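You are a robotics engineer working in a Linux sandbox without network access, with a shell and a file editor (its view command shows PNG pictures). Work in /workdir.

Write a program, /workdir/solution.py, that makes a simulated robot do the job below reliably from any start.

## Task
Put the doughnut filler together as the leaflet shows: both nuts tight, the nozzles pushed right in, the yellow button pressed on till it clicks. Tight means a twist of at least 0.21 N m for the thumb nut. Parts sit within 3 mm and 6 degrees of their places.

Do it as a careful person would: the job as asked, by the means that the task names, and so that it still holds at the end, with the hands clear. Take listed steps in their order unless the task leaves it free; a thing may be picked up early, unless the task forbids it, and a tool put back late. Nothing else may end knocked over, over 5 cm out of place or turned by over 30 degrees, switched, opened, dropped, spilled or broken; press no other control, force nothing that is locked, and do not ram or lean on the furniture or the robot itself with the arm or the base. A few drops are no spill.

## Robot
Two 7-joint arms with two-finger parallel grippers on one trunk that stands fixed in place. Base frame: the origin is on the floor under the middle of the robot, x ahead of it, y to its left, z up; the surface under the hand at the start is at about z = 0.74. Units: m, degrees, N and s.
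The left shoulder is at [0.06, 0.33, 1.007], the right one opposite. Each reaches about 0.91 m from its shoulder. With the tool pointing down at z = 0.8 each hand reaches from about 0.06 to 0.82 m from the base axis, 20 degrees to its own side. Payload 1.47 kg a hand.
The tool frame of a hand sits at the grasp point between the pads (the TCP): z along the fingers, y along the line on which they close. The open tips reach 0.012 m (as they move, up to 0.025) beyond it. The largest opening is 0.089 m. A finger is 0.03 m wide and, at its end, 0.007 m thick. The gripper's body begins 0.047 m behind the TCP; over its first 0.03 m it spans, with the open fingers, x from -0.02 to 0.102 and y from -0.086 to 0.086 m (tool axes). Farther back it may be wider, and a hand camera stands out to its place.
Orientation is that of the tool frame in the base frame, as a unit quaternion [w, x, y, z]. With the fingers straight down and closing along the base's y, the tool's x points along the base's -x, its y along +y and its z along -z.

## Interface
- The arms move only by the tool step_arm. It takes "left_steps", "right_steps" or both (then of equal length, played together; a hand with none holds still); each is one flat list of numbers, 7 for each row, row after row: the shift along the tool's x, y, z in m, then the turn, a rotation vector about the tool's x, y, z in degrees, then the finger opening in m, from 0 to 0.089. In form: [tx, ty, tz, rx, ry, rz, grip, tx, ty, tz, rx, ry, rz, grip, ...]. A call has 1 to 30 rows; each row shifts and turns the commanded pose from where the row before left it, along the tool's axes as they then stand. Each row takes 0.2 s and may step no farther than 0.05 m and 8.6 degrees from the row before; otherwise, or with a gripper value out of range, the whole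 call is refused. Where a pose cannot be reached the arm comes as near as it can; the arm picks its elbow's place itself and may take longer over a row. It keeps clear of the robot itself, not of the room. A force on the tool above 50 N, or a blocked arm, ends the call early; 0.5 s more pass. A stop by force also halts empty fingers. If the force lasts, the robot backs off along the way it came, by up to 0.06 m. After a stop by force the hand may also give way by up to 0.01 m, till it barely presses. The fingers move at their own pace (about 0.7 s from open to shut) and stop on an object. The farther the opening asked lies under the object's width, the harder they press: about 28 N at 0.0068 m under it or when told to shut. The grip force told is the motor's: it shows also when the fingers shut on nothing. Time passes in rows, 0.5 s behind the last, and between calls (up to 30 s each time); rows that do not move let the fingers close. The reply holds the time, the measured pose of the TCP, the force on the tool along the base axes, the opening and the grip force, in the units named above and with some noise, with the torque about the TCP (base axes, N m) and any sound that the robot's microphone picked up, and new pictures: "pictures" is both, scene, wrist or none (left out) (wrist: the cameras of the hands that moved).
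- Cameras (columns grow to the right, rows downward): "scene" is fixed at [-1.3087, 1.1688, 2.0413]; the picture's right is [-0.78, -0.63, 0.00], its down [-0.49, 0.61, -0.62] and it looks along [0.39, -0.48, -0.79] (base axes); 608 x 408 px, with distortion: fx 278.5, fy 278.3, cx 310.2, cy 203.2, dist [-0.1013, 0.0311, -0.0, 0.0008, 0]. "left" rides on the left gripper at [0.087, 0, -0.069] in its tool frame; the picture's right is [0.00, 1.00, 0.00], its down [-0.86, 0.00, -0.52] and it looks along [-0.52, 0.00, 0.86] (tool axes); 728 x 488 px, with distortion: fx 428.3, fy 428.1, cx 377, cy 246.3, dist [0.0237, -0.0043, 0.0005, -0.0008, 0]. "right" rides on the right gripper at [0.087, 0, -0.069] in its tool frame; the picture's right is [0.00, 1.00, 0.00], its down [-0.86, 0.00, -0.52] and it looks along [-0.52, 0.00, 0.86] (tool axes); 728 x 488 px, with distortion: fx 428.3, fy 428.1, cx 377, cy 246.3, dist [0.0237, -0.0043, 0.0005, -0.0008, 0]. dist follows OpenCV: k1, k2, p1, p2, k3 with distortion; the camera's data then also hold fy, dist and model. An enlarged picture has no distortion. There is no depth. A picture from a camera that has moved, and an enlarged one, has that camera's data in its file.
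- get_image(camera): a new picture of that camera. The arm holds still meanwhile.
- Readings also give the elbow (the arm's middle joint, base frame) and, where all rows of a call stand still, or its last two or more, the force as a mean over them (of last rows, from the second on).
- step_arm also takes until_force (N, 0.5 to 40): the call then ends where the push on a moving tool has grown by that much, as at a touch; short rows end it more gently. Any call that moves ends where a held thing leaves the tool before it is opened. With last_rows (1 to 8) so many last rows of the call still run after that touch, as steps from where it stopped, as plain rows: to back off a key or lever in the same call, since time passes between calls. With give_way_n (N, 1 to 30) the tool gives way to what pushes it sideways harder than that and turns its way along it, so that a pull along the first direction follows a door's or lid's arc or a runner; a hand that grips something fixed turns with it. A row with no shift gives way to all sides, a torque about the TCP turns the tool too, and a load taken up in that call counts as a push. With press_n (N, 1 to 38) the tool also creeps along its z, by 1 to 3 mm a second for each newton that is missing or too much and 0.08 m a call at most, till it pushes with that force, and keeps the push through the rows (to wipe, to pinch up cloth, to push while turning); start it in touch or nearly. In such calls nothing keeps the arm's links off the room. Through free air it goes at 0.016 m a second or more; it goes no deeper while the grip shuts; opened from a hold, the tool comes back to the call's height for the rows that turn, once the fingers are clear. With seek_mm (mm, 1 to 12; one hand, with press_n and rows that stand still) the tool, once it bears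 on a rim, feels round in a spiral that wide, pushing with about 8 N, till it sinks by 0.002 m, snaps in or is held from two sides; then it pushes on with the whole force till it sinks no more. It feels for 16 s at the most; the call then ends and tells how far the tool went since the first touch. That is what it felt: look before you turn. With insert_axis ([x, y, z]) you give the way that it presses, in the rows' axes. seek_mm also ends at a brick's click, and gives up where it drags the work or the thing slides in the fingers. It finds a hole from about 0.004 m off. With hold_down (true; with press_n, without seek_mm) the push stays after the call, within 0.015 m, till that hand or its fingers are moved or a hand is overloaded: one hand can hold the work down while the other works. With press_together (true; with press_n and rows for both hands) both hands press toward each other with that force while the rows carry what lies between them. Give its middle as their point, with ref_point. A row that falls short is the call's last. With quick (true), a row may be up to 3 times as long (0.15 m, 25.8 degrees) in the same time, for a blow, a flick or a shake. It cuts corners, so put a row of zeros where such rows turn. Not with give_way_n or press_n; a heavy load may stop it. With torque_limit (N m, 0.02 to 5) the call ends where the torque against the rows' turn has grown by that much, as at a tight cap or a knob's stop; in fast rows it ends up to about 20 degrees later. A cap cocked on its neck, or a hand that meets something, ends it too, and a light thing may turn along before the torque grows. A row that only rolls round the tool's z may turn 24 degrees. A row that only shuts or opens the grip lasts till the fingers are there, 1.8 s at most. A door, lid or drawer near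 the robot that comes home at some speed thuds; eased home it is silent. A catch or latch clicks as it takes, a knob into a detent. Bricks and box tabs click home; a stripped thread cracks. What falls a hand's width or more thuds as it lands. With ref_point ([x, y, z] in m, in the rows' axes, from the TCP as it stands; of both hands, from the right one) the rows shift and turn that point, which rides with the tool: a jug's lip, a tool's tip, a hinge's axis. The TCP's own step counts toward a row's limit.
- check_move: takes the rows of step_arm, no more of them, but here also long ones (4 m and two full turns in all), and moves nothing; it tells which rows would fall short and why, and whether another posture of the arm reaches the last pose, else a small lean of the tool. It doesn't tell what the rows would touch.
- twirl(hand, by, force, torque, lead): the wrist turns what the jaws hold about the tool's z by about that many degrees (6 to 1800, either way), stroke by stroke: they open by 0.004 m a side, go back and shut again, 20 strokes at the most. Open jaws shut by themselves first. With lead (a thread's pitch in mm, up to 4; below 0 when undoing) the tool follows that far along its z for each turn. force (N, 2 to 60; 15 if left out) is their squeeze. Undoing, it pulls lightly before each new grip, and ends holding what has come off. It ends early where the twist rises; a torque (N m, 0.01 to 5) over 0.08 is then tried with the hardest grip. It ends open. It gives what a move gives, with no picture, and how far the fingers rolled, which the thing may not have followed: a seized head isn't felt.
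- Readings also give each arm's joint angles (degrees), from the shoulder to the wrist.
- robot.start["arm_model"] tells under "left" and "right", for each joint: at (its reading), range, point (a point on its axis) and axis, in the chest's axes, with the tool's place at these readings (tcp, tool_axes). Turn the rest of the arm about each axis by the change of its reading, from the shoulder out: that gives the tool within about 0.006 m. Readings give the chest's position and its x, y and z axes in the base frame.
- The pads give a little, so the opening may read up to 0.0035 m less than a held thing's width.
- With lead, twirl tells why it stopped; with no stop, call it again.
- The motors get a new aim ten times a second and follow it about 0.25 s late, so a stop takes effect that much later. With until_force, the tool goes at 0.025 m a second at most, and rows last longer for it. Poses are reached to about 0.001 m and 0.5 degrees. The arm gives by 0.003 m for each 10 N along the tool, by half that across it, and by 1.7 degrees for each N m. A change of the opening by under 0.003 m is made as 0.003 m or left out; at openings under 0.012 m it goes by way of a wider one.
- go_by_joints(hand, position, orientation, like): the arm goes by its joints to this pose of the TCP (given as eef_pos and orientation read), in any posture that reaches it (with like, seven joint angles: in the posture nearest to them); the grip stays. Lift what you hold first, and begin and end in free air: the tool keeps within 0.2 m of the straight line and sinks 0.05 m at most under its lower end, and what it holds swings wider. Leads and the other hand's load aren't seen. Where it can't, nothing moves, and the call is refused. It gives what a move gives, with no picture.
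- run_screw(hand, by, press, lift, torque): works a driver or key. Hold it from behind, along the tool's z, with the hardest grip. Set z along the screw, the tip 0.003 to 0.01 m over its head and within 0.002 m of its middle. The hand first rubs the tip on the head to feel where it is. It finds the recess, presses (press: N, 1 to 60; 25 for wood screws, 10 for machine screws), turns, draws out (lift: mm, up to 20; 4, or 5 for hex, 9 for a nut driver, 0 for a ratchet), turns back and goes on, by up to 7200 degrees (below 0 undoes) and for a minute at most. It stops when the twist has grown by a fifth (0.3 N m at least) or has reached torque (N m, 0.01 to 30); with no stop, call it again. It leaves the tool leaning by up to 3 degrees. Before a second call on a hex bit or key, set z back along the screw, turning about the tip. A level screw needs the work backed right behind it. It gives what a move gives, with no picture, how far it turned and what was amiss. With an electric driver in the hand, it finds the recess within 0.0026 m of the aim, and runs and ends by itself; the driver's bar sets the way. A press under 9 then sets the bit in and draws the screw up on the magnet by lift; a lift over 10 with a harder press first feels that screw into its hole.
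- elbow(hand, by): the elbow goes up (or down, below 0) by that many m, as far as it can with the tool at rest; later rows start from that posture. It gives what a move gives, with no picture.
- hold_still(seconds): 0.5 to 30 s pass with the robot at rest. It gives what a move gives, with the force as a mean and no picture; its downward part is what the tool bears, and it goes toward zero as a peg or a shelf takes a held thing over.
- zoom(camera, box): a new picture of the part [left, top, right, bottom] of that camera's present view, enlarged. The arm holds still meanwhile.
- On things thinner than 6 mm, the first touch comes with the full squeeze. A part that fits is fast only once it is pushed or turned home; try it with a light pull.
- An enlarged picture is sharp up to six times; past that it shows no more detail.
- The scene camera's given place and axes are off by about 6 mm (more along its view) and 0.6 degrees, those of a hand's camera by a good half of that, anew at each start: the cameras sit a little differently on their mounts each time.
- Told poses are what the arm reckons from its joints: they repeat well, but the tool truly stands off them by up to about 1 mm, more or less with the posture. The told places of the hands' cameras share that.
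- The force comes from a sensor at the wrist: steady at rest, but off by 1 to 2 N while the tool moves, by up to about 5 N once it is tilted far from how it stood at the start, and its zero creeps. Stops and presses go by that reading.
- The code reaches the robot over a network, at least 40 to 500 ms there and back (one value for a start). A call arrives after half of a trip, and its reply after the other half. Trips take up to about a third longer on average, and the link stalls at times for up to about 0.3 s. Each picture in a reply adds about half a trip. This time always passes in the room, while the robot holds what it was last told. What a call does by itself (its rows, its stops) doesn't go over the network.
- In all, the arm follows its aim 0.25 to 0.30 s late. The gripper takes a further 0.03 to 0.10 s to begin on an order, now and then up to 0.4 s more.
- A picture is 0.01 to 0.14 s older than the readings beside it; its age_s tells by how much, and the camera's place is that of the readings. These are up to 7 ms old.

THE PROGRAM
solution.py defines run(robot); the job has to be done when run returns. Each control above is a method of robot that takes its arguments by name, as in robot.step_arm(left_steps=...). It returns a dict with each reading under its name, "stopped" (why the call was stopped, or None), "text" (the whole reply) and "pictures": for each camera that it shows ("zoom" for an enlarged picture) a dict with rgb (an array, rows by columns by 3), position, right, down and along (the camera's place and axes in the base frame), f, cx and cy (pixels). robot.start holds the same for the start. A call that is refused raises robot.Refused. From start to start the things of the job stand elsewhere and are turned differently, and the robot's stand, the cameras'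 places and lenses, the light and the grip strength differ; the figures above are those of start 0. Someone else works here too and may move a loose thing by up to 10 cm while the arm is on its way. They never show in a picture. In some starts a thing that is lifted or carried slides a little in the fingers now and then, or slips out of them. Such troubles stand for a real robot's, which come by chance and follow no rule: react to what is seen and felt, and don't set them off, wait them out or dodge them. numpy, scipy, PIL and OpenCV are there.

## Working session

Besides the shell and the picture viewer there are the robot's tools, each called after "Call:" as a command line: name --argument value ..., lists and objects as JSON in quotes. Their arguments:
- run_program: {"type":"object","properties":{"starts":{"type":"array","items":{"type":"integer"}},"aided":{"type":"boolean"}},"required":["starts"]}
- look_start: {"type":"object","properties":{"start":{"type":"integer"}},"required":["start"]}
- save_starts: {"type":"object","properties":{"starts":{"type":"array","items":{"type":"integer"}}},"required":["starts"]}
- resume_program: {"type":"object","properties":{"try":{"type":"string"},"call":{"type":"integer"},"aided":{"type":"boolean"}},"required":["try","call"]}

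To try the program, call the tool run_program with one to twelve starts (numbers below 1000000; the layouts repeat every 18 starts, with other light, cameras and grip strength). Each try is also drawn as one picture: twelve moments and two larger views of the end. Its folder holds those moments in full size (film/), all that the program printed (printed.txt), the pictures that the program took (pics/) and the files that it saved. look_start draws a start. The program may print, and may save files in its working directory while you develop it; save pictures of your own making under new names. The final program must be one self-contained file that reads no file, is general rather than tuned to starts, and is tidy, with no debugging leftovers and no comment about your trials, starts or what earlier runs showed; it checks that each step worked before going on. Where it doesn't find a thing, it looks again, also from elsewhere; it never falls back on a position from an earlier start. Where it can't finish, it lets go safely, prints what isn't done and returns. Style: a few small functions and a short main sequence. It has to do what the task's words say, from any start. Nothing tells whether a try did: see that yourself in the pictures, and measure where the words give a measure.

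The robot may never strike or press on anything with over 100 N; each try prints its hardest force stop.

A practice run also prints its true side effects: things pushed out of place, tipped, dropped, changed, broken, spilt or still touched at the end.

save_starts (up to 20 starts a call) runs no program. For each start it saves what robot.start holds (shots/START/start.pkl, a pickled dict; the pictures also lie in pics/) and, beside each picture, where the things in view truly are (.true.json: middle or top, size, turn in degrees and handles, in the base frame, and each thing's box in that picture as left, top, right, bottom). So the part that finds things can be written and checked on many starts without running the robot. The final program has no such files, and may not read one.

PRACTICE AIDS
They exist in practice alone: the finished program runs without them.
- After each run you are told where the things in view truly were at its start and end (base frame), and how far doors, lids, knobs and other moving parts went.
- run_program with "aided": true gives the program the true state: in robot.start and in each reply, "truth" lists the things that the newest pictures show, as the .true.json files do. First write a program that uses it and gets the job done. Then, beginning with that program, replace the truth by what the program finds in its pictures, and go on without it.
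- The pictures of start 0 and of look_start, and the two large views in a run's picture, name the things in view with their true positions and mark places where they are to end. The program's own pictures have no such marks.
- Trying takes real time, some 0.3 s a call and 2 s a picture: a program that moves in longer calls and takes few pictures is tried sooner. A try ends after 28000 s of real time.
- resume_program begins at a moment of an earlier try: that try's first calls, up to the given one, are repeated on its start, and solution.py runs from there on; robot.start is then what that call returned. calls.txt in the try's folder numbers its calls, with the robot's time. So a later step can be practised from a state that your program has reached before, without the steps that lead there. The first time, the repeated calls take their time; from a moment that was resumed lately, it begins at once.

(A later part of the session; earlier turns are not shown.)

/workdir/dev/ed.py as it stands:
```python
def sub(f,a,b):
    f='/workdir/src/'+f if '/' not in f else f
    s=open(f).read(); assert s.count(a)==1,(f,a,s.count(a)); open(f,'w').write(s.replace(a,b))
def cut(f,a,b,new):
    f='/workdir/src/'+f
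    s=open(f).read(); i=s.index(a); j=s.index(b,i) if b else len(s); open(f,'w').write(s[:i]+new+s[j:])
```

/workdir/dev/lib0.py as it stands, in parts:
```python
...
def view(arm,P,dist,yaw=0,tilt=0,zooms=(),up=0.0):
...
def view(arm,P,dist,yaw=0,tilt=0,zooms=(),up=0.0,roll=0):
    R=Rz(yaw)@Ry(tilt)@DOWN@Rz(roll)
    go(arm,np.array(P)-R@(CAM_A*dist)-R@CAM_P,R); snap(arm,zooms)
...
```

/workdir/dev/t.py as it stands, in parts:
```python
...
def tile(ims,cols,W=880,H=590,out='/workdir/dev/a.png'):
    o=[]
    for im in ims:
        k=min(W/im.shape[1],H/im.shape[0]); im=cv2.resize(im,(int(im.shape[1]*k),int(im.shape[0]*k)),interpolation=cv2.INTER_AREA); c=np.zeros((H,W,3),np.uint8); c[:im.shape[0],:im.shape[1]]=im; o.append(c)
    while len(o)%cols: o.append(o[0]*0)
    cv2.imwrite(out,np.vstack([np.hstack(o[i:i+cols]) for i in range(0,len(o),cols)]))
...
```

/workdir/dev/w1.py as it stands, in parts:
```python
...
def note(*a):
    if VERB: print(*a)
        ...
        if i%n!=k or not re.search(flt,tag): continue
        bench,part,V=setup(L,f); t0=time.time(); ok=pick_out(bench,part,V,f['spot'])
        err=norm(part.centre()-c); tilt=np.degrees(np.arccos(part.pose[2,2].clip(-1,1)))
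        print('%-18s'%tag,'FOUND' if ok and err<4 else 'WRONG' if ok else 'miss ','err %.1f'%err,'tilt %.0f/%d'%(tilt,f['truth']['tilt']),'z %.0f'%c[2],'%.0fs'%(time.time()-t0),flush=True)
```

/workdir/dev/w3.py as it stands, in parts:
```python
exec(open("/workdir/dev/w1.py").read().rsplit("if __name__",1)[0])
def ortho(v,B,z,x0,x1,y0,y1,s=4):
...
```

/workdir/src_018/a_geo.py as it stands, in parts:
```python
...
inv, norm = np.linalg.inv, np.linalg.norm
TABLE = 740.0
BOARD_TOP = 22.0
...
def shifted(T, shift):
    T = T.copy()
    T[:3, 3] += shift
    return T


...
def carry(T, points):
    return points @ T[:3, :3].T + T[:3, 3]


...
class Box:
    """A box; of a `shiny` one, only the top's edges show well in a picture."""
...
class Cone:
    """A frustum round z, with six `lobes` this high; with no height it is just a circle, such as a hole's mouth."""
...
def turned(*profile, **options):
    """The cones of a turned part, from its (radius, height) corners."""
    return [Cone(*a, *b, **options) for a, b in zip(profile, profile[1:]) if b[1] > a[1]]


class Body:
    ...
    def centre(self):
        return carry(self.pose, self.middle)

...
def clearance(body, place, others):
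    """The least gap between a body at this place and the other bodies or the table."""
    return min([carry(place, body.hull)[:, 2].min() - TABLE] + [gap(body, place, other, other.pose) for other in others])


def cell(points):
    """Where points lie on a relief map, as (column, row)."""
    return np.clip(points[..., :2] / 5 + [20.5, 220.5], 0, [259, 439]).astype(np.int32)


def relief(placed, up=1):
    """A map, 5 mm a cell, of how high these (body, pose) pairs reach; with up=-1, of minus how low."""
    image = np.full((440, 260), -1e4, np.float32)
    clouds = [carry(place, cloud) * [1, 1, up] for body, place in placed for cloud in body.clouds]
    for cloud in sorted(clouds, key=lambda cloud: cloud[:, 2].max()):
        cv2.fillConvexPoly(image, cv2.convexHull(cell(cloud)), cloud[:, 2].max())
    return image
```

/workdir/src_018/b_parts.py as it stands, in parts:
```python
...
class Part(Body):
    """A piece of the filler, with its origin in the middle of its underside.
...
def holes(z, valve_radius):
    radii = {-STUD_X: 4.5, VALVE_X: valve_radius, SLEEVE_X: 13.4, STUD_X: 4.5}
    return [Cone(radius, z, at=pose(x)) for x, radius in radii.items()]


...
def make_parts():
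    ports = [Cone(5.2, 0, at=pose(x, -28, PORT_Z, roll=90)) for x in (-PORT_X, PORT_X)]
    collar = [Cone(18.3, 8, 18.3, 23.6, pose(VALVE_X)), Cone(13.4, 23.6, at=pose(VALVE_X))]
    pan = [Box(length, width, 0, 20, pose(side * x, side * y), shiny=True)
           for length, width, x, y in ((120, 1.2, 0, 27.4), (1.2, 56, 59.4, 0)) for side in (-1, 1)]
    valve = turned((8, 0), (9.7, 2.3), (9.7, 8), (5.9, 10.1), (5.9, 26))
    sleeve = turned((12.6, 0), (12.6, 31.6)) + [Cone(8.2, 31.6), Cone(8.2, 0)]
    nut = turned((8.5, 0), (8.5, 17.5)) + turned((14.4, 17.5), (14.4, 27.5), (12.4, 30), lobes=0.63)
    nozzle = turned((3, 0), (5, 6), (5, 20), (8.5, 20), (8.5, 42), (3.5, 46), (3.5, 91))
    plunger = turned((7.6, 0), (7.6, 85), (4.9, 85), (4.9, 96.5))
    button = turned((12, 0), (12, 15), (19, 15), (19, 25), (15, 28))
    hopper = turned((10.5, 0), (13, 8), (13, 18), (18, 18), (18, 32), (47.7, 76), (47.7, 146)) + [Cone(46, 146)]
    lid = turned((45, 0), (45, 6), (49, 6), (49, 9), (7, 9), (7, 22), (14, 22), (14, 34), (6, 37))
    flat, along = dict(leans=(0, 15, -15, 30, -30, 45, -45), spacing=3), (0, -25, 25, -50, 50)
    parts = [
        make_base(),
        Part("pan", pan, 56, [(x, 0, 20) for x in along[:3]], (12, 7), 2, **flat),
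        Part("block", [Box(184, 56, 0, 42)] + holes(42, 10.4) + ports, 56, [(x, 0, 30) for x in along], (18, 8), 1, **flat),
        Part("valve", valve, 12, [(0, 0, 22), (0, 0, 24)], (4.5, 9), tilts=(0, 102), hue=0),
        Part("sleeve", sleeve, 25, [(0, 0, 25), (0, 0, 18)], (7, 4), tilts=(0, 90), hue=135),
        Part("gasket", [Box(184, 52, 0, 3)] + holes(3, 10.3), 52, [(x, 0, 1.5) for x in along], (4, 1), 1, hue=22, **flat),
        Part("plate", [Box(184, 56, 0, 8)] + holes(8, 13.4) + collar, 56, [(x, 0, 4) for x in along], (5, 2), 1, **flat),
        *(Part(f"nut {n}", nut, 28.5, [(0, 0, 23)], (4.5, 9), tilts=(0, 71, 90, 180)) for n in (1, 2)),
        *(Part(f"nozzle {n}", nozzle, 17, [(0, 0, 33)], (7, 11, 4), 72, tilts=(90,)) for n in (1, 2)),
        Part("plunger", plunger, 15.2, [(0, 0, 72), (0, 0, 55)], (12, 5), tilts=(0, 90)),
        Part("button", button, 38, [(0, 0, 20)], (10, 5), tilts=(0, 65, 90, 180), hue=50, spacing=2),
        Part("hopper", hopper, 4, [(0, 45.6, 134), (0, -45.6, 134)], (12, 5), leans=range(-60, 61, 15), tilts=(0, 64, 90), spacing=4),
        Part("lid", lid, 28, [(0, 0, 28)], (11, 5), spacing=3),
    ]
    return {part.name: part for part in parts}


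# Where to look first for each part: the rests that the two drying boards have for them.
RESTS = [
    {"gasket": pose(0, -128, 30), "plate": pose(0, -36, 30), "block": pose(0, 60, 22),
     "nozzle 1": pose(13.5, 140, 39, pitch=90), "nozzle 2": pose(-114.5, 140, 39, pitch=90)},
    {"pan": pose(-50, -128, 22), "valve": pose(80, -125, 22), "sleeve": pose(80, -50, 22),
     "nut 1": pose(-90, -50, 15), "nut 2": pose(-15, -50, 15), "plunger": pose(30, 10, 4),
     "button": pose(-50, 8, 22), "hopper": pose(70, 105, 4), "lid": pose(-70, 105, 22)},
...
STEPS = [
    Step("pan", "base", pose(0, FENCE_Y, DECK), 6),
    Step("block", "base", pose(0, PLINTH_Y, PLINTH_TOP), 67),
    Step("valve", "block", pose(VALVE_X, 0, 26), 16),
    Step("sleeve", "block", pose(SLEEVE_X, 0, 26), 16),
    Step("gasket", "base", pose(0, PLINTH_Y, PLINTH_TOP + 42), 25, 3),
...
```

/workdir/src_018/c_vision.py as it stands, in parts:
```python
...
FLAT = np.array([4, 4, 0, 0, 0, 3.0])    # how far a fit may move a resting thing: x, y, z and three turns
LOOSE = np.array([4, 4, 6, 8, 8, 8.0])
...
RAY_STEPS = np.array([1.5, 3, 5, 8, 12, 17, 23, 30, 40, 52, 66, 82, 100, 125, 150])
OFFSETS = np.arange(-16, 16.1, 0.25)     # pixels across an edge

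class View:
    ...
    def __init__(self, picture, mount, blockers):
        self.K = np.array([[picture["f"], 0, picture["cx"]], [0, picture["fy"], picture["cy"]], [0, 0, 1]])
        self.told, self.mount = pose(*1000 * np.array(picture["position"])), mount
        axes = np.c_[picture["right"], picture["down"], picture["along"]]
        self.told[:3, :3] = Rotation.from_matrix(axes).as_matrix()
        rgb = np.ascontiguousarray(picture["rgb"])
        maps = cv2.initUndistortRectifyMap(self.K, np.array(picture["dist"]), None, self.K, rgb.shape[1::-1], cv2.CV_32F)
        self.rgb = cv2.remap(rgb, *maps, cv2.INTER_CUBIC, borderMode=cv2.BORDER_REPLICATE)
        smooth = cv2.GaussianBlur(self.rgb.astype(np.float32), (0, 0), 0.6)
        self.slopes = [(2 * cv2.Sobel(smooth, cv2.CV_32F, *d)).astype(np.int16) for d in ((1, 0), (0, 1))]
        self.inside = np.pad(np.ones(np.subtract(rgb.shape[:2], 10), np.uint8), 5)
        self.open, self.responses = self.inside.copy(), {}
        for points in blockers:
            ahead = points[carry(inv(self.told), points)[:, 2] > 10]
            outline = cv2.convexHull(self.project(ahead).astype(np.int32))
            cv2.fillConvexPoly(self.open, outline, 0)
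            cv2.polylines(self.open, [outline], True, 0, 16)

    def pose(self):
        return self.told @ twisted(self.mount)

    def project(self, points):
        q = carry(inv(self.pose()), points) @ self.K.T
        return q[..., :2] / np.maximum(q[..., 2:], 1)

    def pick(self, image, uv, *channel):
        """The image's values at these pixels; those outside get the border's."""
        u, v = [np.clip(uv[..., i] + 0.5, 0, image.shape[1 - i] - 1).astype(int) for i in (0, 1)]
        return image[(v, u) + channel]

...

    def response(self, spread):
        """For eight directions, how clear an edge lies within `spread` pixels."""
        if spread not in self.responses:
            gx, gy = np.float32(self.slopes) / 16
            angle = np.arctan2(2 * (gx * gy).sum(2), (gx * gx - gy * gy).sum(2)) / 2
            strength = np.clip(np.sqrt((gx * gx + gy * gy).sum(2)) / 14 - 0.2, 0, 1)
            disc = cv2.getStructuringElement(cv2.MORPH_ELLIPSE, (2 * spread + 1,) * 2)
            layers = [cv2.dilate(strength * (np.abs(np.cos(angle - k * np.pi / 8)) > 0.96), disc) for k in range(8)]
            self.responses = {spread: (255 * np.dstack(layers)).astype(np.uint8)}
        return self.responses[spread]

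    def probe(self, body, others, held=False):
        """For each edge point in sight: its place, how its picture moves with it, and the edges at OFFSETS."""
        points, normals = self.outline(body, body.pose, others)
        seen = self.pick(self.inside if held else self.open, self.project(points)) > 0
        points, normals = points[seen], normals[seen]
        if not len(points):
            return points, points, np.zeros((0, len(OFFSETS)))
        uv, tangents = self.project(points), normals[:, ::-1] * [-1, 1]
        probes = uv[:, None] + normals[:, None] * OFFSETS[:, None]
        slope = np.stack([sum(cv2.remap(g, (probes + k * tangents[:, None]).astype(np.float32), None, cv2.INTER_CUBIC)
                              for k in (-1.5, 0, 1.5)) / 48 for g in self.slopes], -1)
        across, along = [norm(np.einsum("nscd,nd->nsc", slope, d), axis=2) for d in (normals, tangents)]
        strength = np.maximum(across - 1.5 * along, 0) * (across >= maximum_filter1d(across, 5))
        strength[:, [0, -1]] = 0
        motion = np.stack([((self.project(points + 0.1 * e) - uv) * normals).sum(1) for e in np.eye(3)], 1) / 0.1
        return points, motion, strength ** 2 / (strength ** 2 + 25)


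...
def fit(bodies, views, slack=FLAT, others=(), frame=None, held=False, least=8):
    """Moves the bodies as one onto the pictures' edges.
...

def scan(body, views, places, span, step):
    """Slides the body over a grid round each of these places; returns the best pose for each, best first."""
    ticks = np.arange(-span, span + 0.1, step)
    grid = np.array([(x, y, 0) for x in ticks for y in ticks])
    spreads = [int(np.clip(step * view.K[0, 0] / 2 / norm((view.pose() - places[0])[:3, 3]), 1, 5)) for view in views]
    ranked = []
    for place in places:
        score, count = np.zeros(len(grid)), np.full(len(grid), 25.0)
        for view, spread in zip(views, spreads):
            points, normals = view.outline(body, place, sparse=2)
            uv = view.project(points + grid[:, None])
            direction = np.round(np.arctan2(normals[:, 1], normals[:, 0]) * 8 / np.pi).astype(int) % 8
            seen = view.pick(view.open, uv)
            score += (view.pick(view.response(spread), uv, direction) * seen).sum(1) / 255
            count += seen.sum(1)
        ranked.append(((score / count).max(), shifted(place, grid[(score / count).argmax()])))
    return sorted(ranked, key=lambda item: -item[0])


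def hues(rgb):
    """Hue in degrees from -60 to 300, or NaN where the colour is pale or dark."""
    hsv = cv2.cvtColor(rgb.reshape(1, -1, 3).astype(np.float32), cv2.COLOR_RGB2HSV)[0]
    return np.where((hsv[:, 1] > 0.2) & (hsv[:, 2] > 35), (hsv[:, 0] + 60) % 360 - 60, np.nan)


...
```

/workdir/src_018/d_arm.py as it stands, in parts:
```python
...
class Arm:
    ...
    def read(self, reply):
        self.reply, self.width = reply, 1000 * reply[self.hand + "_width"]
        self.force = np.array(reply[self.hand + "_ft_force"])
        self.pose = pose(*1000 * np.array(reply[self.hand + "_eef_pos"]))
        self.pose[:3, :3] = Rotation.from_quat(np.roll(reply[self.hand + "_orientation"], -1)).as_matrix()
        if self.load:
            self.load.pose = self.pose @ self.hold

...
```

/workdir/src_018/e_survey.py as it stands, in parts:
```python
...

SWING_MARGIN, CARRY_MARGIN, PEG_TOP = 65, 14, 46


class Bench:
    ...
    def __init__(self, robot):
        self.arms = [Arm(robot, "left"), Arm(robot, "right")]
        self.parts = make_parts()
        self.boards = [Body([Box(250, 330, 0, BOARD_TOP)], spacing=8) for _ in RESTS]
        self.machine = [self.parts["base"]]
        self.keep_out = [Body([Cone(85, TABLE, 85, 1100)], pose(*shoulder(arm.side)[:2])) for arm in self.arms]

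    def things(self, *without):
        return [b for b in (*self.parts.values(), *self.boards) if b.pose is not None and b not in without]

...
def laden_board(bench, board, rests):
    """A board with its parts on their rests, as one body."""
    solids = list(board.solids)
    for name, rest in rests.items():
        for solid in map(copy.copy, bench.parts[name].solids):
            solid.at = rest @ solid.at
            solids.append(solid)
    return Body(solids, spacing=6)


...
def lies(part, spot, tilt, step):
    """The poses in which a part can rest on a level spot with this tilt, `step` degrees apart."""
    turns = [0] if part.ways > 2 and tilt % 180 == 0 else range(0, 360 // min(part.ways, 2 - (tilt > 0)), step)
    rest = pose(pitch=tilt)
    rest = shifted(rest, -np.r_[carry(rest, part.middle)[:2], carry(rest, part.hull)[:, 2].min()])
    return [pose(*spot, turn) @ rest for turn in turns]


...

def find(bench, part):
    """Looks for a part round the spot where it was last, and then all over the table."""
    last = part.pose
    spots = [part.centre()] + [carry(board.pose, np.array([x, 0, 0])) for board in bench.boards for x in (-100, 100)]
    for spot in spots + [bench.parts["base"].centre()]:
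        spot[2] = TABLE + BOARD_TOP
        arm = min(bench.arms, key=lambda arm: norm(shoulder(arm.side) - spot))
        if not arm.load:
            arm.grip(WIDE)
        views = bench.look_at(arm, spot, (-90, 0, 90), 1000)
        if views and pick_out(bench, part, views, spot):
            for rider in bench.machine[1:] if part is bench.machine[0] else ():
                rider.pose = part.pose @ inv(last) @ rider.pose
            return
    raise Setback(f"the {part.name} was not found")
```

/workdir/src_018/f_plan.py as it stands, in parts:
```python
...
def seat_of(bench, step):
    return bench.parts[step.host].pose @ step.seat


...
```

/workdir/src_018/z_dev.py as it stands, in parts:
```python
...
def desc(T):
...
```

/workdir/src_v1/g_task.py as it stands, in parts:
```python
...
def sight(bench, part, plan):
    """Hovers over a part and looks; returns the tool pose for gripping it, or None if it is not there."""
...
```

View /workdir/dev/a.png

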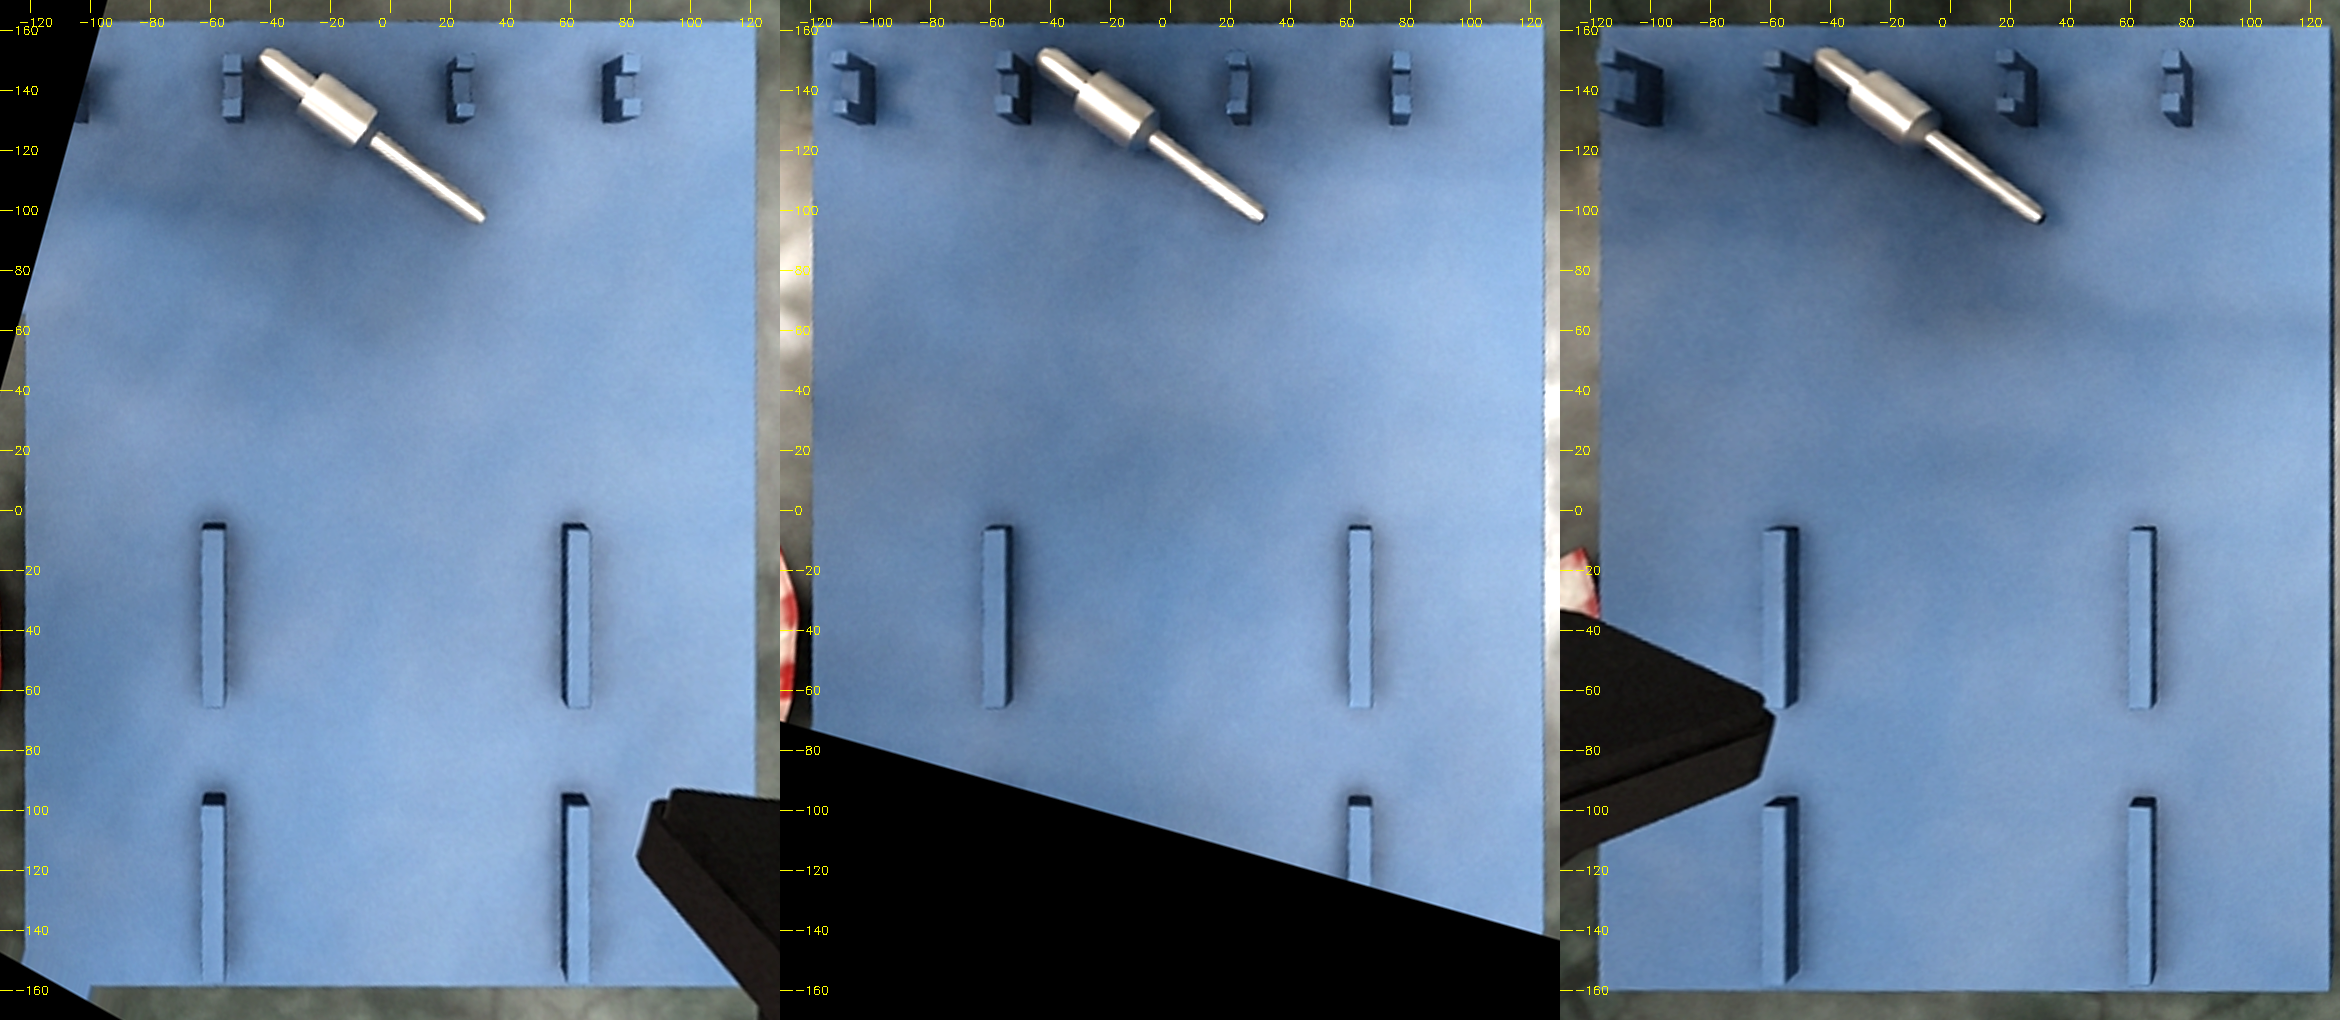

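```bash
cd /workdir && cat > /tmp/e1.py <<'E'
exec(open('/workdir/dev/ed.py').read())
# ---- models
sub('b_parts.py','turned((12.6, 0), (12.6, 31.6))','turned((12.4, 0), (12.4, 31.6))')
sub('b_parts.py','turned((8.5, 0), (8.5, 17.5)) + turned((14.4, 17.5), (14.4, 27.5), (12.4, 30), lobes=0.63)','turned((8.2, 0), (8.2, 17.5)) + turned((14.4, 17.5), (14.4, 27.5), (12.2, 29.8), lobes=0.55)')
sub('b_parts.py','turned((12, 0), (12, 15), (19, 15), (19, 25), (15, 28))','turned((11.5, 0), (11.5, 14.5), (18.6, 16.1), (18.6, 24.8), (0.1, 28))')
sub('b_parts.py','(7, 22), (14, 22), (14, 34), (6, 37))','(7, 23), (14, 23), (14, 34), (0.1, 37))')
sub('b_parts.py','''# Where to look first''','''def make_boards():
    """The drying boards: one has ribs and cradles, the other holes."""
    ribs = [Box(8, 60, BOARD_TOP, 30, pose(x, y)) for x in (-61, 61) for y in (-36, -128)]
    cradles = [Box(6, width, z0, z1, pose(x, 140 + y)) for x in (-106.5, -53.5, 21.5, 75)
               for width, y, z0, z1 in ((24, 0, BOARD_TOP, 34), (6, -9, 34, 41), (6, 9, 34, 41))]
    sockets = [Cone(radius, BOARD_TOP, at=pose(x, y)) for radius, x, y in ((9, -90, -50), (9, -15, -50), (8.5, 30, 10), (14, 70, 105))]
    return [Body([Box(250, 330, 0, BOARD_TOP), *fittings], spacing=4) for fittings in (ribs + cradles, sockets)]


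# Where to look first''')
sub('e_survey.py','self.boards = [Body([Box(250, 330, 0, BOARD_TOP)], spacing=8) for _ in RESTS]','self.boards = make_boards()')
sub('e_survey.py','solids = list(board.solids)','solids = board.solids[:1]')
# ---- vision
cut('c_vision.py','    def response(self, spread):','    def probe(','''    def ignore(self, bodies, screens):
        """Wipes out the edges of known bodies, and all that the screens cover."""
        known = np.zeros_like(self.open)
        for body in bodies:
            points, normals = self.outline(body, body.pose, bodies)
            uv, along = self.project(points), normals[:, ::-1] * [-1, 1] * body.spacing
            cv2.polylines(known, np.int32(np.stack([uv - along, uv + along], 1) + 0.5), False, 1, 4)
        for body in screens:
            self.cover(known, carry(body.pose, body.hull))
        self.open, self.responses = self.open * (1 - known), {}
        self.slopes = [slope * self.open[..., None] for slope in self.slopes]

    def response(self, spread):
        """For eight directions, one under the other: how clear an edge lies within `spread` pixels, and the mask."""
        if spread not in self.responses:
            gx, gy = np.float32(self.slopes) / 16
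            angle = np.arctan2(2 * (gx * gy).sum(2), (gx * gx - gy * gy).sum(2)) / 2
            strength = np.clip(np.sqrt((gx * gx + gy * gy).sum(2)) / 14 - 0.2, 0, 1)
            disc = cv2.getStructuringElement(cv2.MORPH_ELLIPSE, (2 * spread + 1,) * 2)
            layers = [cv2.dilate(strength * (np.abs(np.cos(angle - k * np.pi / 8)) > 0.96), disc) for k in range(8)]
            layers = [np.dstack([layer - CLUTTER * cv2.blur(layer, (61, 61)), np.ones_like(layer)]) for layer in layers]
            self.responses[spread] = np.vstack(np.int8(100 * np.array(layers)) * np.int8(self.open[..., None]))
        return self.responses[spread]

    def evidence(self, body, place, poses, blur):
        """For each of these poses near `place`: how many outline points lie near edges, and how many are in sight."""
        points, normals = self.outline(body, place, sparse=2)
        if not len(points):
            return np.zeros((len(poses), 2))
        spread = int(np.clip(blur * self.K[0, 0] / norm((self.pose() - place)[:3, 3]), 1, 6))
        local = inv(place) @ np.c_[points, np.ones(len(points))].T
        u, v, depth = (np.float32(self.K @ inv(self.pose())[:3] @ poses) @ np.float32(local)).transpose(1, 0, 2)
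        layer = np.float32(np.round(np.arctan2(normals[:, 1], normals[:, 0]) * 8 / np.pi) % 8 * len(self.open))
        found = cv2.remap(self.response(spread).view(np.uint8), u / depth,
                          np.clip(v / depth, 0, len(self.open) - 1) + layer, cv2.INTER_NEAREST).view(np.int8)
        return np.c_[found[..., 0].sum(1), found[..., 1].sum(1)] / 100

''')
sub('c_vision.py','''        self.open, self.responses = self.inside.copy(), {}
        for points in blockers:
            ahead = points[carry(inv(self.told), points)[:, 2] > 10]
            outline = cv2.convexHull(self.project(ahead).astype(np.int32))
            cv2.fillConvexPoly(self.open, outline, 0)
            cv2.polylines(self.open, [outline], True, 0, 16)
''','''        hidden = np.zeros_like(self.inside)
        for points in blockers:
            self.cover(hidden, points)
        self.open, self.responses = self.inside * (1 - hidden), {}

    def cover(self, mask, points):
        ahead = points[carry(inv(self.told), points)[:, 2] > 10]
        if len(ahead):
            outline = cv2.convexHull(self.project(ahead).astype(np.int32))
            cv2.fillConvexPoly(mask, outline, 1)
            cv2.polylines(mask, [outline], True, 1, 16)
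''')
sub('c_vision.py','OFFSETS = np','CLUTTER = 0.8\nOFFSETS = np')
cut('c_vision.py','def scan(','def hues(','''def likeness(body, views, place, poses, blur):
    """How well the body's outline lies on edges, to within `blur` mm, at each of these poses near `place`."""
    on_edges, in_sight = sum(view.evidence(body, place, poses, blur) for view in views).T
    return on_edges / (in_sight + 25)


def scan(body, views, places, span, step, ground=None):
    """Slides the body over a grid round each place, resting on the relief `ground` if there is one.

    Returns (likeness, pose) for the best few spots of each place, best first.
    """
    ticks = np.arange(-span, span + 0.1, step)
    ranked = []
    for place in places:
        poses = np.tile(place, (len(ticks) ** 2, 1, 1))
        poses[:, :2, 3] += list(itertools.product(ticks, ticks))
        if ground is not None:
            feet = carry(place, body.hull[::1 + len(body.hull) // 60]) + (poses - place)[:, None, :3, 3]
            poses[:, 2, 3] += (ground[tuple(cell(feet).T[::-1])].T - feet[..., 2]).max(1)
        scores = likeness(body, views, place, poses, step / 2)
        peaks = np.flatnonzero(scores == cv2.dilate(scores.reshape(len(ticks), -1), np.ones((5, 5))).ravel())
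        ranked += [(scores[i], poses[i]) for i in peaks[np.argsort(-scores[peaks])[:5]]]
    return sorted(ranked, key=lambda item: -item[0])


def climb(body, views, place):
    """Jiggles a rough pose in all six ways toward a better likeness; returns both."""
    random = np.random.default_rng(0)
    for blur in (3.5, 3.5, 2.5, 1.5, 1.5):
        steps = random.normal(size=(1000, 6)) * random.random((1000, 1)) * blur * np.repeat([2, 120 / max(body.radius, 25)], 3)
        turns = Rotation.from_rotvec(steps[:, 3:], degrees=True).as_matrix()
        poses = np.tile(place, (len(steps), 1, 1))
        poses[:, :3, :3] = turns @ place[:3, :3]
        poses[:, :3, 3] += steps[:, :3] + (place - poses)[:, :3, :3] @ body.middle
        scores = likeness(body, views, place, poses, blur)
        place = poses[scores.argmax()]
    return scores.max(), place


''')
E
python3 /tmp/e1.py && grep -n "def lies" -A62 src/e_survey.py | head -5
```

```text
158:def lies(part, spot, tilt, step):
159-    """The poses in which a part can rest on a level spot with this tilt, `step` degrees apart."""
160-    turns = [0] if part.ways > 2 and tilt % 180 == 0 else range(0, 360 // min(part.ways, 2 - (tilt > 0)), step)
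161-    rest = pose(pitch=tilt)
162-    rest = shifted(rest, -np.r_[carry(rest, part.middle)[:2], carry(rest, part.hull)[:, 2].min()])
```

```bash
cd /workdir && cat > /tmp/e2.py <<'E'
exec(open('/workdir/dev/ed.py').read())
cut('e_survey.py','def lies(','def find(','''def lies(part, spot, tilt, step, lean=np.eye(4)):
    """The poses in which a part can rest on a level spot with this tilt, `step` degrees apart."""
    rest = lean @ pose(roll=tilt)
    turns = [0] if part.ways > 2 and abs(rest[2, 2]) > 0.999 else range(0, 360, step)
    rest = shifted(rest, -np.r_[carry(rest, part.middle)[:2], carry(rest, part.hull)[:, 2].min()])
    return [pose(*spot, turn) @ rest for turn in turns]


def laid_flat(part, ground):
    """The part's pose on the level ground below it, if it lies nearly like that; else None."""
    spot = np.r_[part.centre()[:2], ground[tuple(cell(part.centre())[::-1])]]
    places = [place for tilt in part.tilts for place in lies(part, spot, tilt, 2)]
    axes = slice(2, 3) if part.ways > 2 else slice(0, 3)
    best = min(places, key=lambda place: norm((place - part.pose)[:3, axes]))
    near = norm((best - part.pose)[:3, axes]) < 0.15 and norm(carry(best, part.middle) - part.centre()) < 7
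    return best if near else None


def has_its_hue(part, views):
    """Whether the pictures show the part's colour where it is taken to be."""
    inner = carry(part.pose, part.middle + 0.8 * (part.hull - part.middle))
    seen = np.concatenate([hues(view.pick(view.rgb, view.project(inner))) for view in views])
    return part.hue is None or np.mean(np.abs(seen - part.hue) < 20) > 0.2


def settle(part, place, views, others, ground):
    """Fits a part from a rough pose; returns the quality, which is 0 unless it rests on something, and the pose."""
    part.pose = place
    fit([part], views, LOOSE / 2, others)
    quality = np.nan_to_num(fit([part], views, LOOSE / 4, others))
    found = [(quality if clearance(part, part.pose, others) < 4 else 0, part.pose)]
    flat = laid_flat(part, ground)
    if flat is not None:
        part.pose = flat
        found.append((np.nan_to_num(fit([part], views, FLAT / 2, others)) + 0.06, part.pose))
    quality, part.pose = max(found, key=lambda item: item[0])
    return quality * has_its_hue(part, views), part.pose


def pick_out(bench, part, views, spot):
    """Searches the pictures for a part round a spot; returns the best match's quality and pose."""
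    others = bench.things(part, *(bench.machine if part in bench.machine else ()))
    ground = np.maximum(relief([(body, body.pose) for body in others]), TABLE)
    ground = cv2.morphologyEx(ground, cv2.MORPH_OPEN, np.ones((4, 4)))
    seats = [seat_of(bench, step) for step in STEPS if step.part == part.name]
    found = [settle(part, place, views, others, ground) for place in [part.pose, *seats]]
    note("  find known", part.name, [v.index for v in views], np.array([f[0] for f in found]))  #DEV
    if max(quality for quality, _ in found) < 0.55:
        for view in views:
            view.ignore(others, bench.keep_out[2:])
        leans = [(0, 0)] + [(14, 0), (-14, 0), (28, 0), (-28, 0), (0, 22), (0, -22)] * (40 < part.radius < 120)
        places = [place for tilt, lean in itertools.product(part.tilts, leans)
                  for place in lies(part, spot, tilt, 8 if part.radius > 60 else 12, pose(0, 0, 0, 0, *lean))]
        guesses = scan(part, views, places, 140, 7 if part.radius < 60 else 10, ground)
        guesses = sorted((climb(part, views, place) for place in spread_out(part, guesses, 30)), key=lambda item: -item[0])
        for place in spread_out(part, guesses, 6):
            found.append(settle(part, place, views, others, ground))
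            note("  find", "%.2f %.2f" % ([s for s, p in guesses if p is place][0], found[-1][0]), part.centre(), desc(part.pose)[3:], "%.1f" % clearance(part, part.pose, others))  #DEV
    return max(found, key=lambda item: item[0])


def spread_out(part, ranked, count):
    """The first poses of a ranked list, with no more than a sixth of them at any one spot."""
    chosen = []
    for _, place in ranked:
        if sum(norm((carry(place, part.middle) - carry(other, part.middle))[:2]) < 15 for other in chosen) <= count // 6:
            chosen.append(place)
        if len(chosen) == count:
            break
    return chosen


''')
sub('b_parts.py','Part("pan", pan, 56, [(x, 0, 20) for x in along[:3]], (12, 7), 2, **flat)','Part("pan", pan, 56, [(x, 0, 20) for x in along[:3]], (12, 7), 2, tilts=(0, 90, 180), **flat)')
sub('b_parts.py','for x in along], (18, 8), 1, **flat)','for x in along], (18, 8), 1, tilts=(0, 90, 180, 270), **flat)')
sub('b_parts.py','for x in along], (5, 2), 1, **flat)','for x in along], (5, 2), 1, tilts=(0, 180), **flat)')
sub('b_parts.py','(11, 5), spacing=3)','(11, 5), tilts=(0, 144), spacing=3)')
sub('/workdir/dev/w1.py',"ok=pick_out(bench,part,V,f['spot'])","q,part.pose=pick_out(bench,part,V,f['spot']); ok=q>0.35")
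sub('/workdir/dev/w1.py',"'err %.1f'%err,","'q %.2f err %.1f'%(q,err),")
E
python3 /tmp/e2.py && python3 dev/w1.py '24 plunger 108|22 nozzle 2|25 hopper 114|28 block|20 gasket|32 valve|26 plate' -v
```

```text
  find known gasket [42, 43, 44] [0. 0.]Traceback (most recent call last):
  File "/workdir/dev/w1.py", line 31, in <module>
    bench,part,V=setup(L,f); t0=time.time(); q,part.pose=pick_out(bench,part,V,f['spot']); ok=q>0.35
                                                         ~~~~~~~~^^^^^^^^^^^^^^^^^^^^^^^^
  File "<string>", line 208, in pick_out
TypeError: can't multiply sequence by non-int of type 'numpy.bool'
```

```bash
cd /workdir && python3 - <<'E'
exec(open('/workdir/dev/ed.py').read())
sub('e_survey.py','''        leans = [(0, 0)] + [(14, 0), (-14, 0), (28, 0), (-28, 0), (0, 22), (0, -22)] * (40 < part.radius < 120)
''','''        leans = LEANS if 40 < part.radius < 120 else LEANS[:1]
''')
sub('e_survey.py','SWING_MARGIN, CARRY_MARGIN, PEG_TOP = 65, 14, 46\n','SWING_MARGIN, CARRY_MARGIN, PEG_TOP = 65, 14, 46\nLEANS = [(0, 0), (14, 0), (-14, 0), (28, 0), (-28, 0), (0, 22), (0, -22)]   # how a long part may lie across something\n')
E
python3 dev/w1.py '24 plunger 108|22 nozzle 2|25 hopper 114|28 block|20 gasket|32 valve|26 plate' -v
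```

```text
  find known gasket [42, 43, 44] [0. 0.]
  find 0.86 0.83 [291.36 260.9  772.07] [-90.13  -0.08  -0.3 ] 0.4
  find 0.80 0.84 [291.36 260.91 772.06] [-90.13  -0.08  -0.27] 0.3
  find 0.44 0.46 [291.43 304.44 772.65] [89.84  0.23  0.58] 0.8
  find 0.44 0.44 [291.44 308.92 772.55] [-90.18  -0.42  -0.46] 0.7
  find 0.40 0.40 [291.5  328.98 772.51] [89.88 -0.28  0.41] 0.9
  find 0.40 0.40 [291.2  213.05 772.86] [-90.13  -0.15  -0.59] 1.1
20 gasket 42       FOUND q 0.84 err 1.2 tilt 0/0 z 771 9s
  find known nozzle 2 [74, 75, 76] [0.   0.23]
  find 0.46 0.42 [719.78 534.99 748.5 ] [65.36 -0.   90.  ] 0.0
  find 0.45 0.42 [719.79 535.01 748.5 ] [65.31 -0.   90.  ] 0.0
  find 0.26 0.24 [678.84 555.62 748.5 ] [65.94 -0.   90.  ] 0.0
  find 0.24 0.17 [704.34 542.64 753.1 ] [40.16 17.98 43.85] -20.3
  find 0.24 0.24 [678.85 555.6  748.5 ] [65.99  0.   90.  ] 0.0
  find 0.21 0.26 [761.18 516.03 748.5 ] [-114.45   -0.     90.  ] 0.0
22 nozzle 2 74     FOUND q 0.42 err 1.1 tilt 90/76 z 749 9s
  find known plunger [108, 109, 110] [0.   0.12]
  find 0.63 0.51 [378.59  -7.88 776.2 ] [94.62 -0.   90.  ] -5.9
  find 0.63 0.51 [378.6   -7.87 776.2 ] [94.61 -0.   90.  ] -5.9
  find 0.60 0.51 [ 391.28 -248.8   747.6 ] [92.56 -0.   90.  ] -0.6
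  find 0.60 0.51 [ 391.26 -248.8   747.6 ] [92.57 -0.   90.  ] -0.6
  find 0.45 0.45 [419.94 -31.97 813.46] [-52.19   9.78  28.28] -6.3
  find 0.44 0.40 [419.04 -27.71 815.04] [-140.84   32.25  -13.22] -6.3
24 plunger 108     WRONG q 0.51 err 243.3 tilt 90/90 z 747 8s
  find known hopper [114, 115, 116] [0.09 0.09]
  find 0.53 0.41 [797.79  66.4  778.03] [164.88  14.38  66.23] -4.7
  find 0.53 0.41 [797.81  66.41 778.04] [-172.84  -32.94   62.26] -4.7
  find 0.42 0.39 [807.08 136.04 811.91] [ -8.75  -2.37 115.72] -2.7
  find 0.41 0.39 [807.08 136.15 811.99] [ -9.84  -4.81 115.94] -2.7
  find 0.26 0.19 [795.31  97.32 809.21] [-42.66 -26.77  -5.75] -0.5
  find 0.25 0.19 [795.33  97.37 809.08] [109.74  26.46  -6.85] -0.5
25 hopper 114      FOUND q 0.41 err 3.4 tilt 67/65 z 781 18s
  find known plate [63, 64, 65] [0.   0.54]
  find 0.72 0.67 [714.22 176.01 763.28] [ -22.79   14.59 -173.3 ] -1.2
  find 0.72 0.67 [714.22 176.02 763.27] [157.21 -14.59 173.28] -6.5
  find 0.43 0.42 [754.05 159.47 751.52] [157.33 -15.17 172.77] -13.9
  find 0.41 0.44 [596.07  32.72 779.09] [ 133.8    0.  -180. ] -6.0
  find 0.41 0.44 [596.07  32.72 779.09] [-46.19  -0.   180.  ] -3.6
  find 0.40 0.40 [756.55 158.39 750.95] [157.25 -14.91 172.74] -14.3
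26 plate 63        FOUND q 0.67 err 1.3 tilt 164/164 z 762 16s
  find known block [24, 25, 26] [0.   0.23]
  find 0.75 0.82 [684.24  18.32 861.73] [-78.36  27.36   0.19] 0.2
  find 0.75 0.82 [684.24  18.32 861.73] [-78.36  27.36   0.19] 0.2
  find 0.41 0.49 [701.42 -21.46 830.51] [101.58 -27.02  86.16] -19.2
  find 0.38 0.45 [689.39  -7.01 848.63] [101.61 -27.29  -0.15] -15.9
  find 0.37 0.36 [684.08  63.26 874.72] [-78.41  27.04 -86.11] -3.3
  find 0.37 0.00 [737.92  12.17 834.  ] [101.61 -26.35  86.58] 5.9
28 block 24        FOUND q 0.82 err 1.5 tilt 27/27 z 861 23s
  find known valve [25, 26, 27] [0. 0.]
  find 0.74 0.50 [502.91  -1.25 779.71] [-0.  0.  0.] 0.0
  find 0.69 0.58 [502.56  -3.81 769.71] [ 25.16   7.87 164.48] -11.1
  find 0.56 0.00 [533.73  76.05 849.51] [ -3.47 -11.04  -1.02] -5.5
  find 0.51 0.00 [487.27  27.63 775.97] [ 69.39 -67.68  87.79] -1.5
  find 0.39 0.00 [583.54 -10.99 777.58] [-107.69   44.67  113.58] -3.5
  find 0.34 0.00 [581.69 -22.   769.16] [-114.28   35.    121.75] -8.3
32 valve 25        WRONG q 0.58 err 15.6 tilt 163/0 z 785 5s
```

```bash
cd /workdir && python3 - <<'E'
exec(open('/workdir/dev/ed.py').read())
sub('b_parts.py','''for side in (-1, 1)]
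    valve =''','''for side in (-1, 1)] + [Box(116, 52, 0, 3.5, shiny=True)]
    valve =''')
cut('e_survey.py','def settle(','def pick_out(','''def settle(part, place, views, others, ground):
    """Fits a part from a rough pose; returns the quality, which is 0 if it floats or has the wrong hue, and the pose."""
    part.pose = place
    fit([part], views, LOOSE / 2, others)
    quality = np.nan_to_num(fit([part], views, LOOSE / 4, others))
    found = [(quality if clearance(part, part.pose, others) < 4 else 0, part.pose)]
    flat = laid_flat(part, ground)
    if flat is not None:
        part.pose = flat
        found.append((np.nan_to_num(fit([part], views, FLAT / 2, others)) + 0.06, part.pose))
    quality, part.pose = max(found, key=lambda item: item[0])
    return quality * has_its_hue(part, views), part.pose


''')
sub('e_survey.py','''    seats = [seat_of(bench, step) for step in STEPS if step.part == part.name]
    found = [settle(part, place, views, others, ground) for place in [part.pose, *seats]]
''','''    seats = [seat_of(bench, step) for step in STEPS if step.part == part.name]
    rests = [board.pose @ rests[part.name] for board, rests in zip(bench.boards, RESTS) if part.name in rests]
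    found = [settle(part, place, views, others, ground) for place in [part.pose, *seats, *rests]]
''')
sub('e_survey.py','''            found.append(settle(part, place, views, others, ground))
            note("  find", "%.2f %.2f" % ([s for s, p in guesses if p is place][0], found[-1][0])''','''            quality, settled = settle(part, place, views, others, ground)
            found.append((quality + np.clip(0.04 * (2 + clearance(part, settled, others)), -0.2, 0), settled))
            note("  find", "%.2f %.2f" % ([s for s, p in guesses if p is place][0], found[-1][0])''')
E
(timeout 575 python3 dev/w1.py . 0/2 -v > /tmp/o1 2>&1 & timeout 575 python3 dev/w1.py . 1/2 -v > /tmp/o2 2>&1; wait); cat /tmp/o1 /tmp/o2 | grep -v '^ ' | sort | awk '{printf "%s%s", $0, (NR%2?"   |  ":"\n")}'
```

```text
20 block 21        FOUND q 0.99 err 1.4 tilt 0/0 z 783 29s   |  20 gasket 42       FOUND q 0.84 err 1.2 tilt 0/0 z 771 11s
20 nozzle 1 79     FOUND q 0.70 err 1.0 tilt 92/12 z 812 1s   |  20 nozzle 2 92     FOUND q 0.48 err 0.8 tilt 90/11 z 771 12s
20 nozzle 2 96     FOUND q 0.46 err 0.8 tilt 90/12 z 771 11s   |  20 nut 2 64        FOUND q 0.71 err 1.0 tilt 1/0 z 777 7s
20 plate 51        FOUND q 0.81 err 0.8 tilt 1/0 z 782 19s   |  21 block 21        FOUND q 0.84 err 1.7 tilt 0/0 z 809 28s
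21 gasket 46       FOUND q 0.92 err 1.7 tilt 0/0 z 771 12s   |  21 nozzle 2 86     FOUND q 0.61 err 1.5 tilt 94/12 z 812 1s
21 nozzle 2 94     FOUND q 0.60 err 0.9 tilt 93/12 z 812 1s   |  21 nut 2 63        FOUND q 0.89 err 1.5 tilt 1/0 z 777 7s
21 sleeve 37       FOUND q 0.82 err 1.5 tilt 0/0 z 778 5s   |  22 gasket 33       FOUND q 0.87 err 2.0 tilt 2/3 z 767 13s
22 hopper 102      FOUND q 0.52 err 1.5 tilt 0/0 z 835 22s   |  22 lid 115         FOUND q 0.62 err 2.2 tilt 0/0 z 780 15s
22 nozzle 1 61     FOUND q 0.40 err 2.4 tilt 90/169 z 779 10s   |  22 nozzle 2 74     FOUND q 0.42 err 1.1 tilt 90/76 z 749 12s
22 plunger 82      WRONG q 0.65 err 124.5 tilt 90/0 z 810 11s   |  23 base 15         FOUND q 0.75 err 0.8 tilt 0/0 z 804 1s
23 base 19         FOUND q 0.76 err 0.6 tilt 0/0 z 804 1s   |  23 gasket 50       FOUND q 0.85 err 0.6 tilt 4/4 z 786 12s
23 nozzle 1 83     miss  q 0.26 err 3.1 tilt 94/58 z 771 10s   |  23 nozzle 1 88     FOUND q 0.39 err 0.7 tilt 90/15 z 771 9s
23 nozzle 2 107    FOUND q 0.60 err 1.6 tilt 92/34 z 812 1s   |  23 nut 2 75        WRONG q 0.41 err 12.9 tilt 7/180 z 755 7s
23 plate 62        FOUND q 0.85 err 1.4 tilt 171/172 z 750 17s   |  23 plunger 128     FOUND q 0.50 err 3.4 tilt 90/90 z 748 10s
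23 sleeve 40       FOUND q 0.70 err 0.7 tilt 90/90 z 775 5s   |  24 block 31        FOUND q 0.83 err 0.7 tilt 0/0 z 809 29s
24 nozzle 2 90     FOUND q 0.54 err 1.0 tilt 93/12 z 812 10s   |  24 nut 1 56        FOUND q 0.74 err 1.2 tilt 1/0 z 755 8s
24 pan 16          FOUND q 0.45 err 2.9 tilt 11/15 z 766 20s   |  24 pan 21          FOUND q 0.54 err 1.0 tilt 15/14 z 765 19s
24 plunger 108     WRONG q 0.52 err 242.8 tilt 91/90 z 747 9s   |  25 base 15         FOUND q 0.79 err 1.1 tilt 0/0 z 804 16s
25 base 19         FOUND q 0.77 err 1.2 tilt 0/0 z 804 1s   |  25 button 93       FOUND q 0.76 err 1.6 tilt 2/0 z 776 6s
25 button 99       FOUND q 0.70 err 1.2 tilt 2/0 z 925 1s   |  25 hopper 104      FOUND q 0.70 err 0.9 tilt 1/0 z 817 1s
25 hopper 114      WRONG q 0.37 err 78.1 tilt 116/65 z 781 20s   |  25 nozzle 1 70     FOUND q 0.37 err 0.8 tilt 90/41 z 771 10s
25 nut 1 58        FOUND q 0.75 err 1.3 tilt 180/180 z 755 6s   |  25 pan 24          FOUND q 0.57 err 0.9 tilt 22/21 z 798 20s
26 base 15         FOUND q 0.76 err 0.7 tilt 0/0 z 804 1s   |  26 button 132      FOUND q 0.64 err 0.7 tilt 2/0 z 925 1s
26 gasket 55       FOUND q 0.92 err 0.7 tilt 13/167 z 761 12s   |  26 hopper 139      WRONG q 0.49 err 4.0 tilt 66/65 z 781 20s
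26 hopper 144      FOUND q 0.61 err 0.7 tilt 0/0 z 835 21s   |  26 nozzle 1 95     FOUND q 0.62 err 0.9 tilt 92/34 z 812 1s
26 nozzle 2 113    FOUND q 0.45 err 1.4 tilt 90/129 z 771 10s   |  26 nut 2 76        FOUND q 0.72 err 0.5 tilt 0/0 z 777 6s
26 pan 19          FOUND q 0.68 err 0.1 tilt 0/0 z 772 18s   |  26 pan 24          WRONG q 0.64 err 149.1 tilt 114/0 z 772 20s
26 plate 63        FOUND q 0.67 err 1.3 tilt 164/164 z 762 17s   |  26 sleeve 45       FOUND q 0.84 err 0.4 tilt 0/0 z 756 5s
27 gasket 45       WRONG q 0.55 err 15.5 tilt 0/0 z 771 1s   |  27 gasket 55       FOUND q 0.82 err 1.4 tilt 4/4 z 850 1s
27 nut 2 72        FOUND q 0.81 err 1.3 tilt 180/180 z 755 6s   |  27 plunger 99      WRONG q 0.52 err 6.2 tilt 88/90 z 747 10s
27 sleeve 32       miss  q 0.00 err 115.2 tilt 2/0 z 756 5s   |  28 block 24        FOUND q 0.82 err 1.5 tilt 27/27 z 861 23s
30 base 138        FOUND q 0.45 err 0.9 tilt 0/0 z 804 12s   |  30 block 30        FOUND q 0.81 err 0.8 tilt 29/29 z 863 25s
30 button 114      FOUND q 0.52 err 0.7 tilt 60/65 z 779 6s   |  30 button 120      FOUND q 0.70 err 0.4 tilt 1/0 z 925 1s
30 lid 141         FOUND q 0.50 err 2.7 tilt 0/0 z 1007 15s   |  30 nozzle 2 99     miss  q 0.31 err 4.0 tilt 90/32 z 749 10s
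30 nut 2 86        FOUND q 0.51 err 0.8 tilt 90/88 z 754 7s   |  30 pan 15          FOUND q 0.65 err 0.8 tilt 0/0 z 772 18s
30 pan 20          FOUND q 0.57 err 1.6 tilt 16/17 z 765 18s   |  30 sleeve 57       FOUND q 0.89 err 0.7 tilt 0/180 z 756 4s
30 sleeve 62       FOUND q 0.73 err 0.7 tilt 90/90 z 774 1s   |  30 valve 39        FOUND q 0.61 err 0.8 tilt 102/102 z 771 4s
30 valve 47        FOUND q 0.76 err 0.7 tilt 0/0 z 775 1s   |  32 button 125      FOUND q 0.63 err 0.7 tilt 2/0 z 925 1s
32 gasket 43       FOUND q 0.77 err 0.9 tilt 17/18 z 776 10s   |  32 hopper 132      FOUND q 0.44 err 2.9 tilt 65/65 z 781 18s
32 hopper 143      FOUND q 0.38 err 0.9 tilt 65/65 z 781 15s   |  32 nozzle 2 110    FOUND q 0.56 err 1.8 tilt 93/124 z 812 1s
32 nozzle 2 99     FOUND q 0.40 err 0.6 tilt 90/125 z 749 7s   |  32 nut 2 80        FOUND q 0.71 err 1.6 tilt 179/180 z 755 6s
32 sleeve 34       FOUND q 0.86 err 0.7 tilt 0/0 z 778 4s   |  32 valve 25        FOUND q 0.68 err 1.2 tilt 1/0 z 785 5s
34 button 118      FOUND q 0.52 err 0.6 tilt 84/85 z 791 5s   |  34 gasket 39       FOUND q 0.83 err 1.1 tilt 35/36 z 760 8s
34 hopper 124      FOUND q 0.53 err 0.9 tilt 1/0 z 817 19s   |  34 nozzle 1 74     FOUND q 0.64 err 0.6 tilt 92/14 z 813 1s
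34 nozzle 2 90     FOUND q 0.67 err 0.9 tilt 92/34 z 812 1s   |  34 nut 2 59        FOUND q 0.76 err 1.2 tilt 1/0 z 783 5s
34 plate 47        FOUND q 0.82 err 1.1 tilt 177/176 z 755 18s   |  34 plunger 108     FOUND q 0.70 err 1.0 tilt 0/0 z 810 9s
34 valve 26        FOUND q 0.63 err 0.6 tilt 102/102 z 748 5s   |  
```

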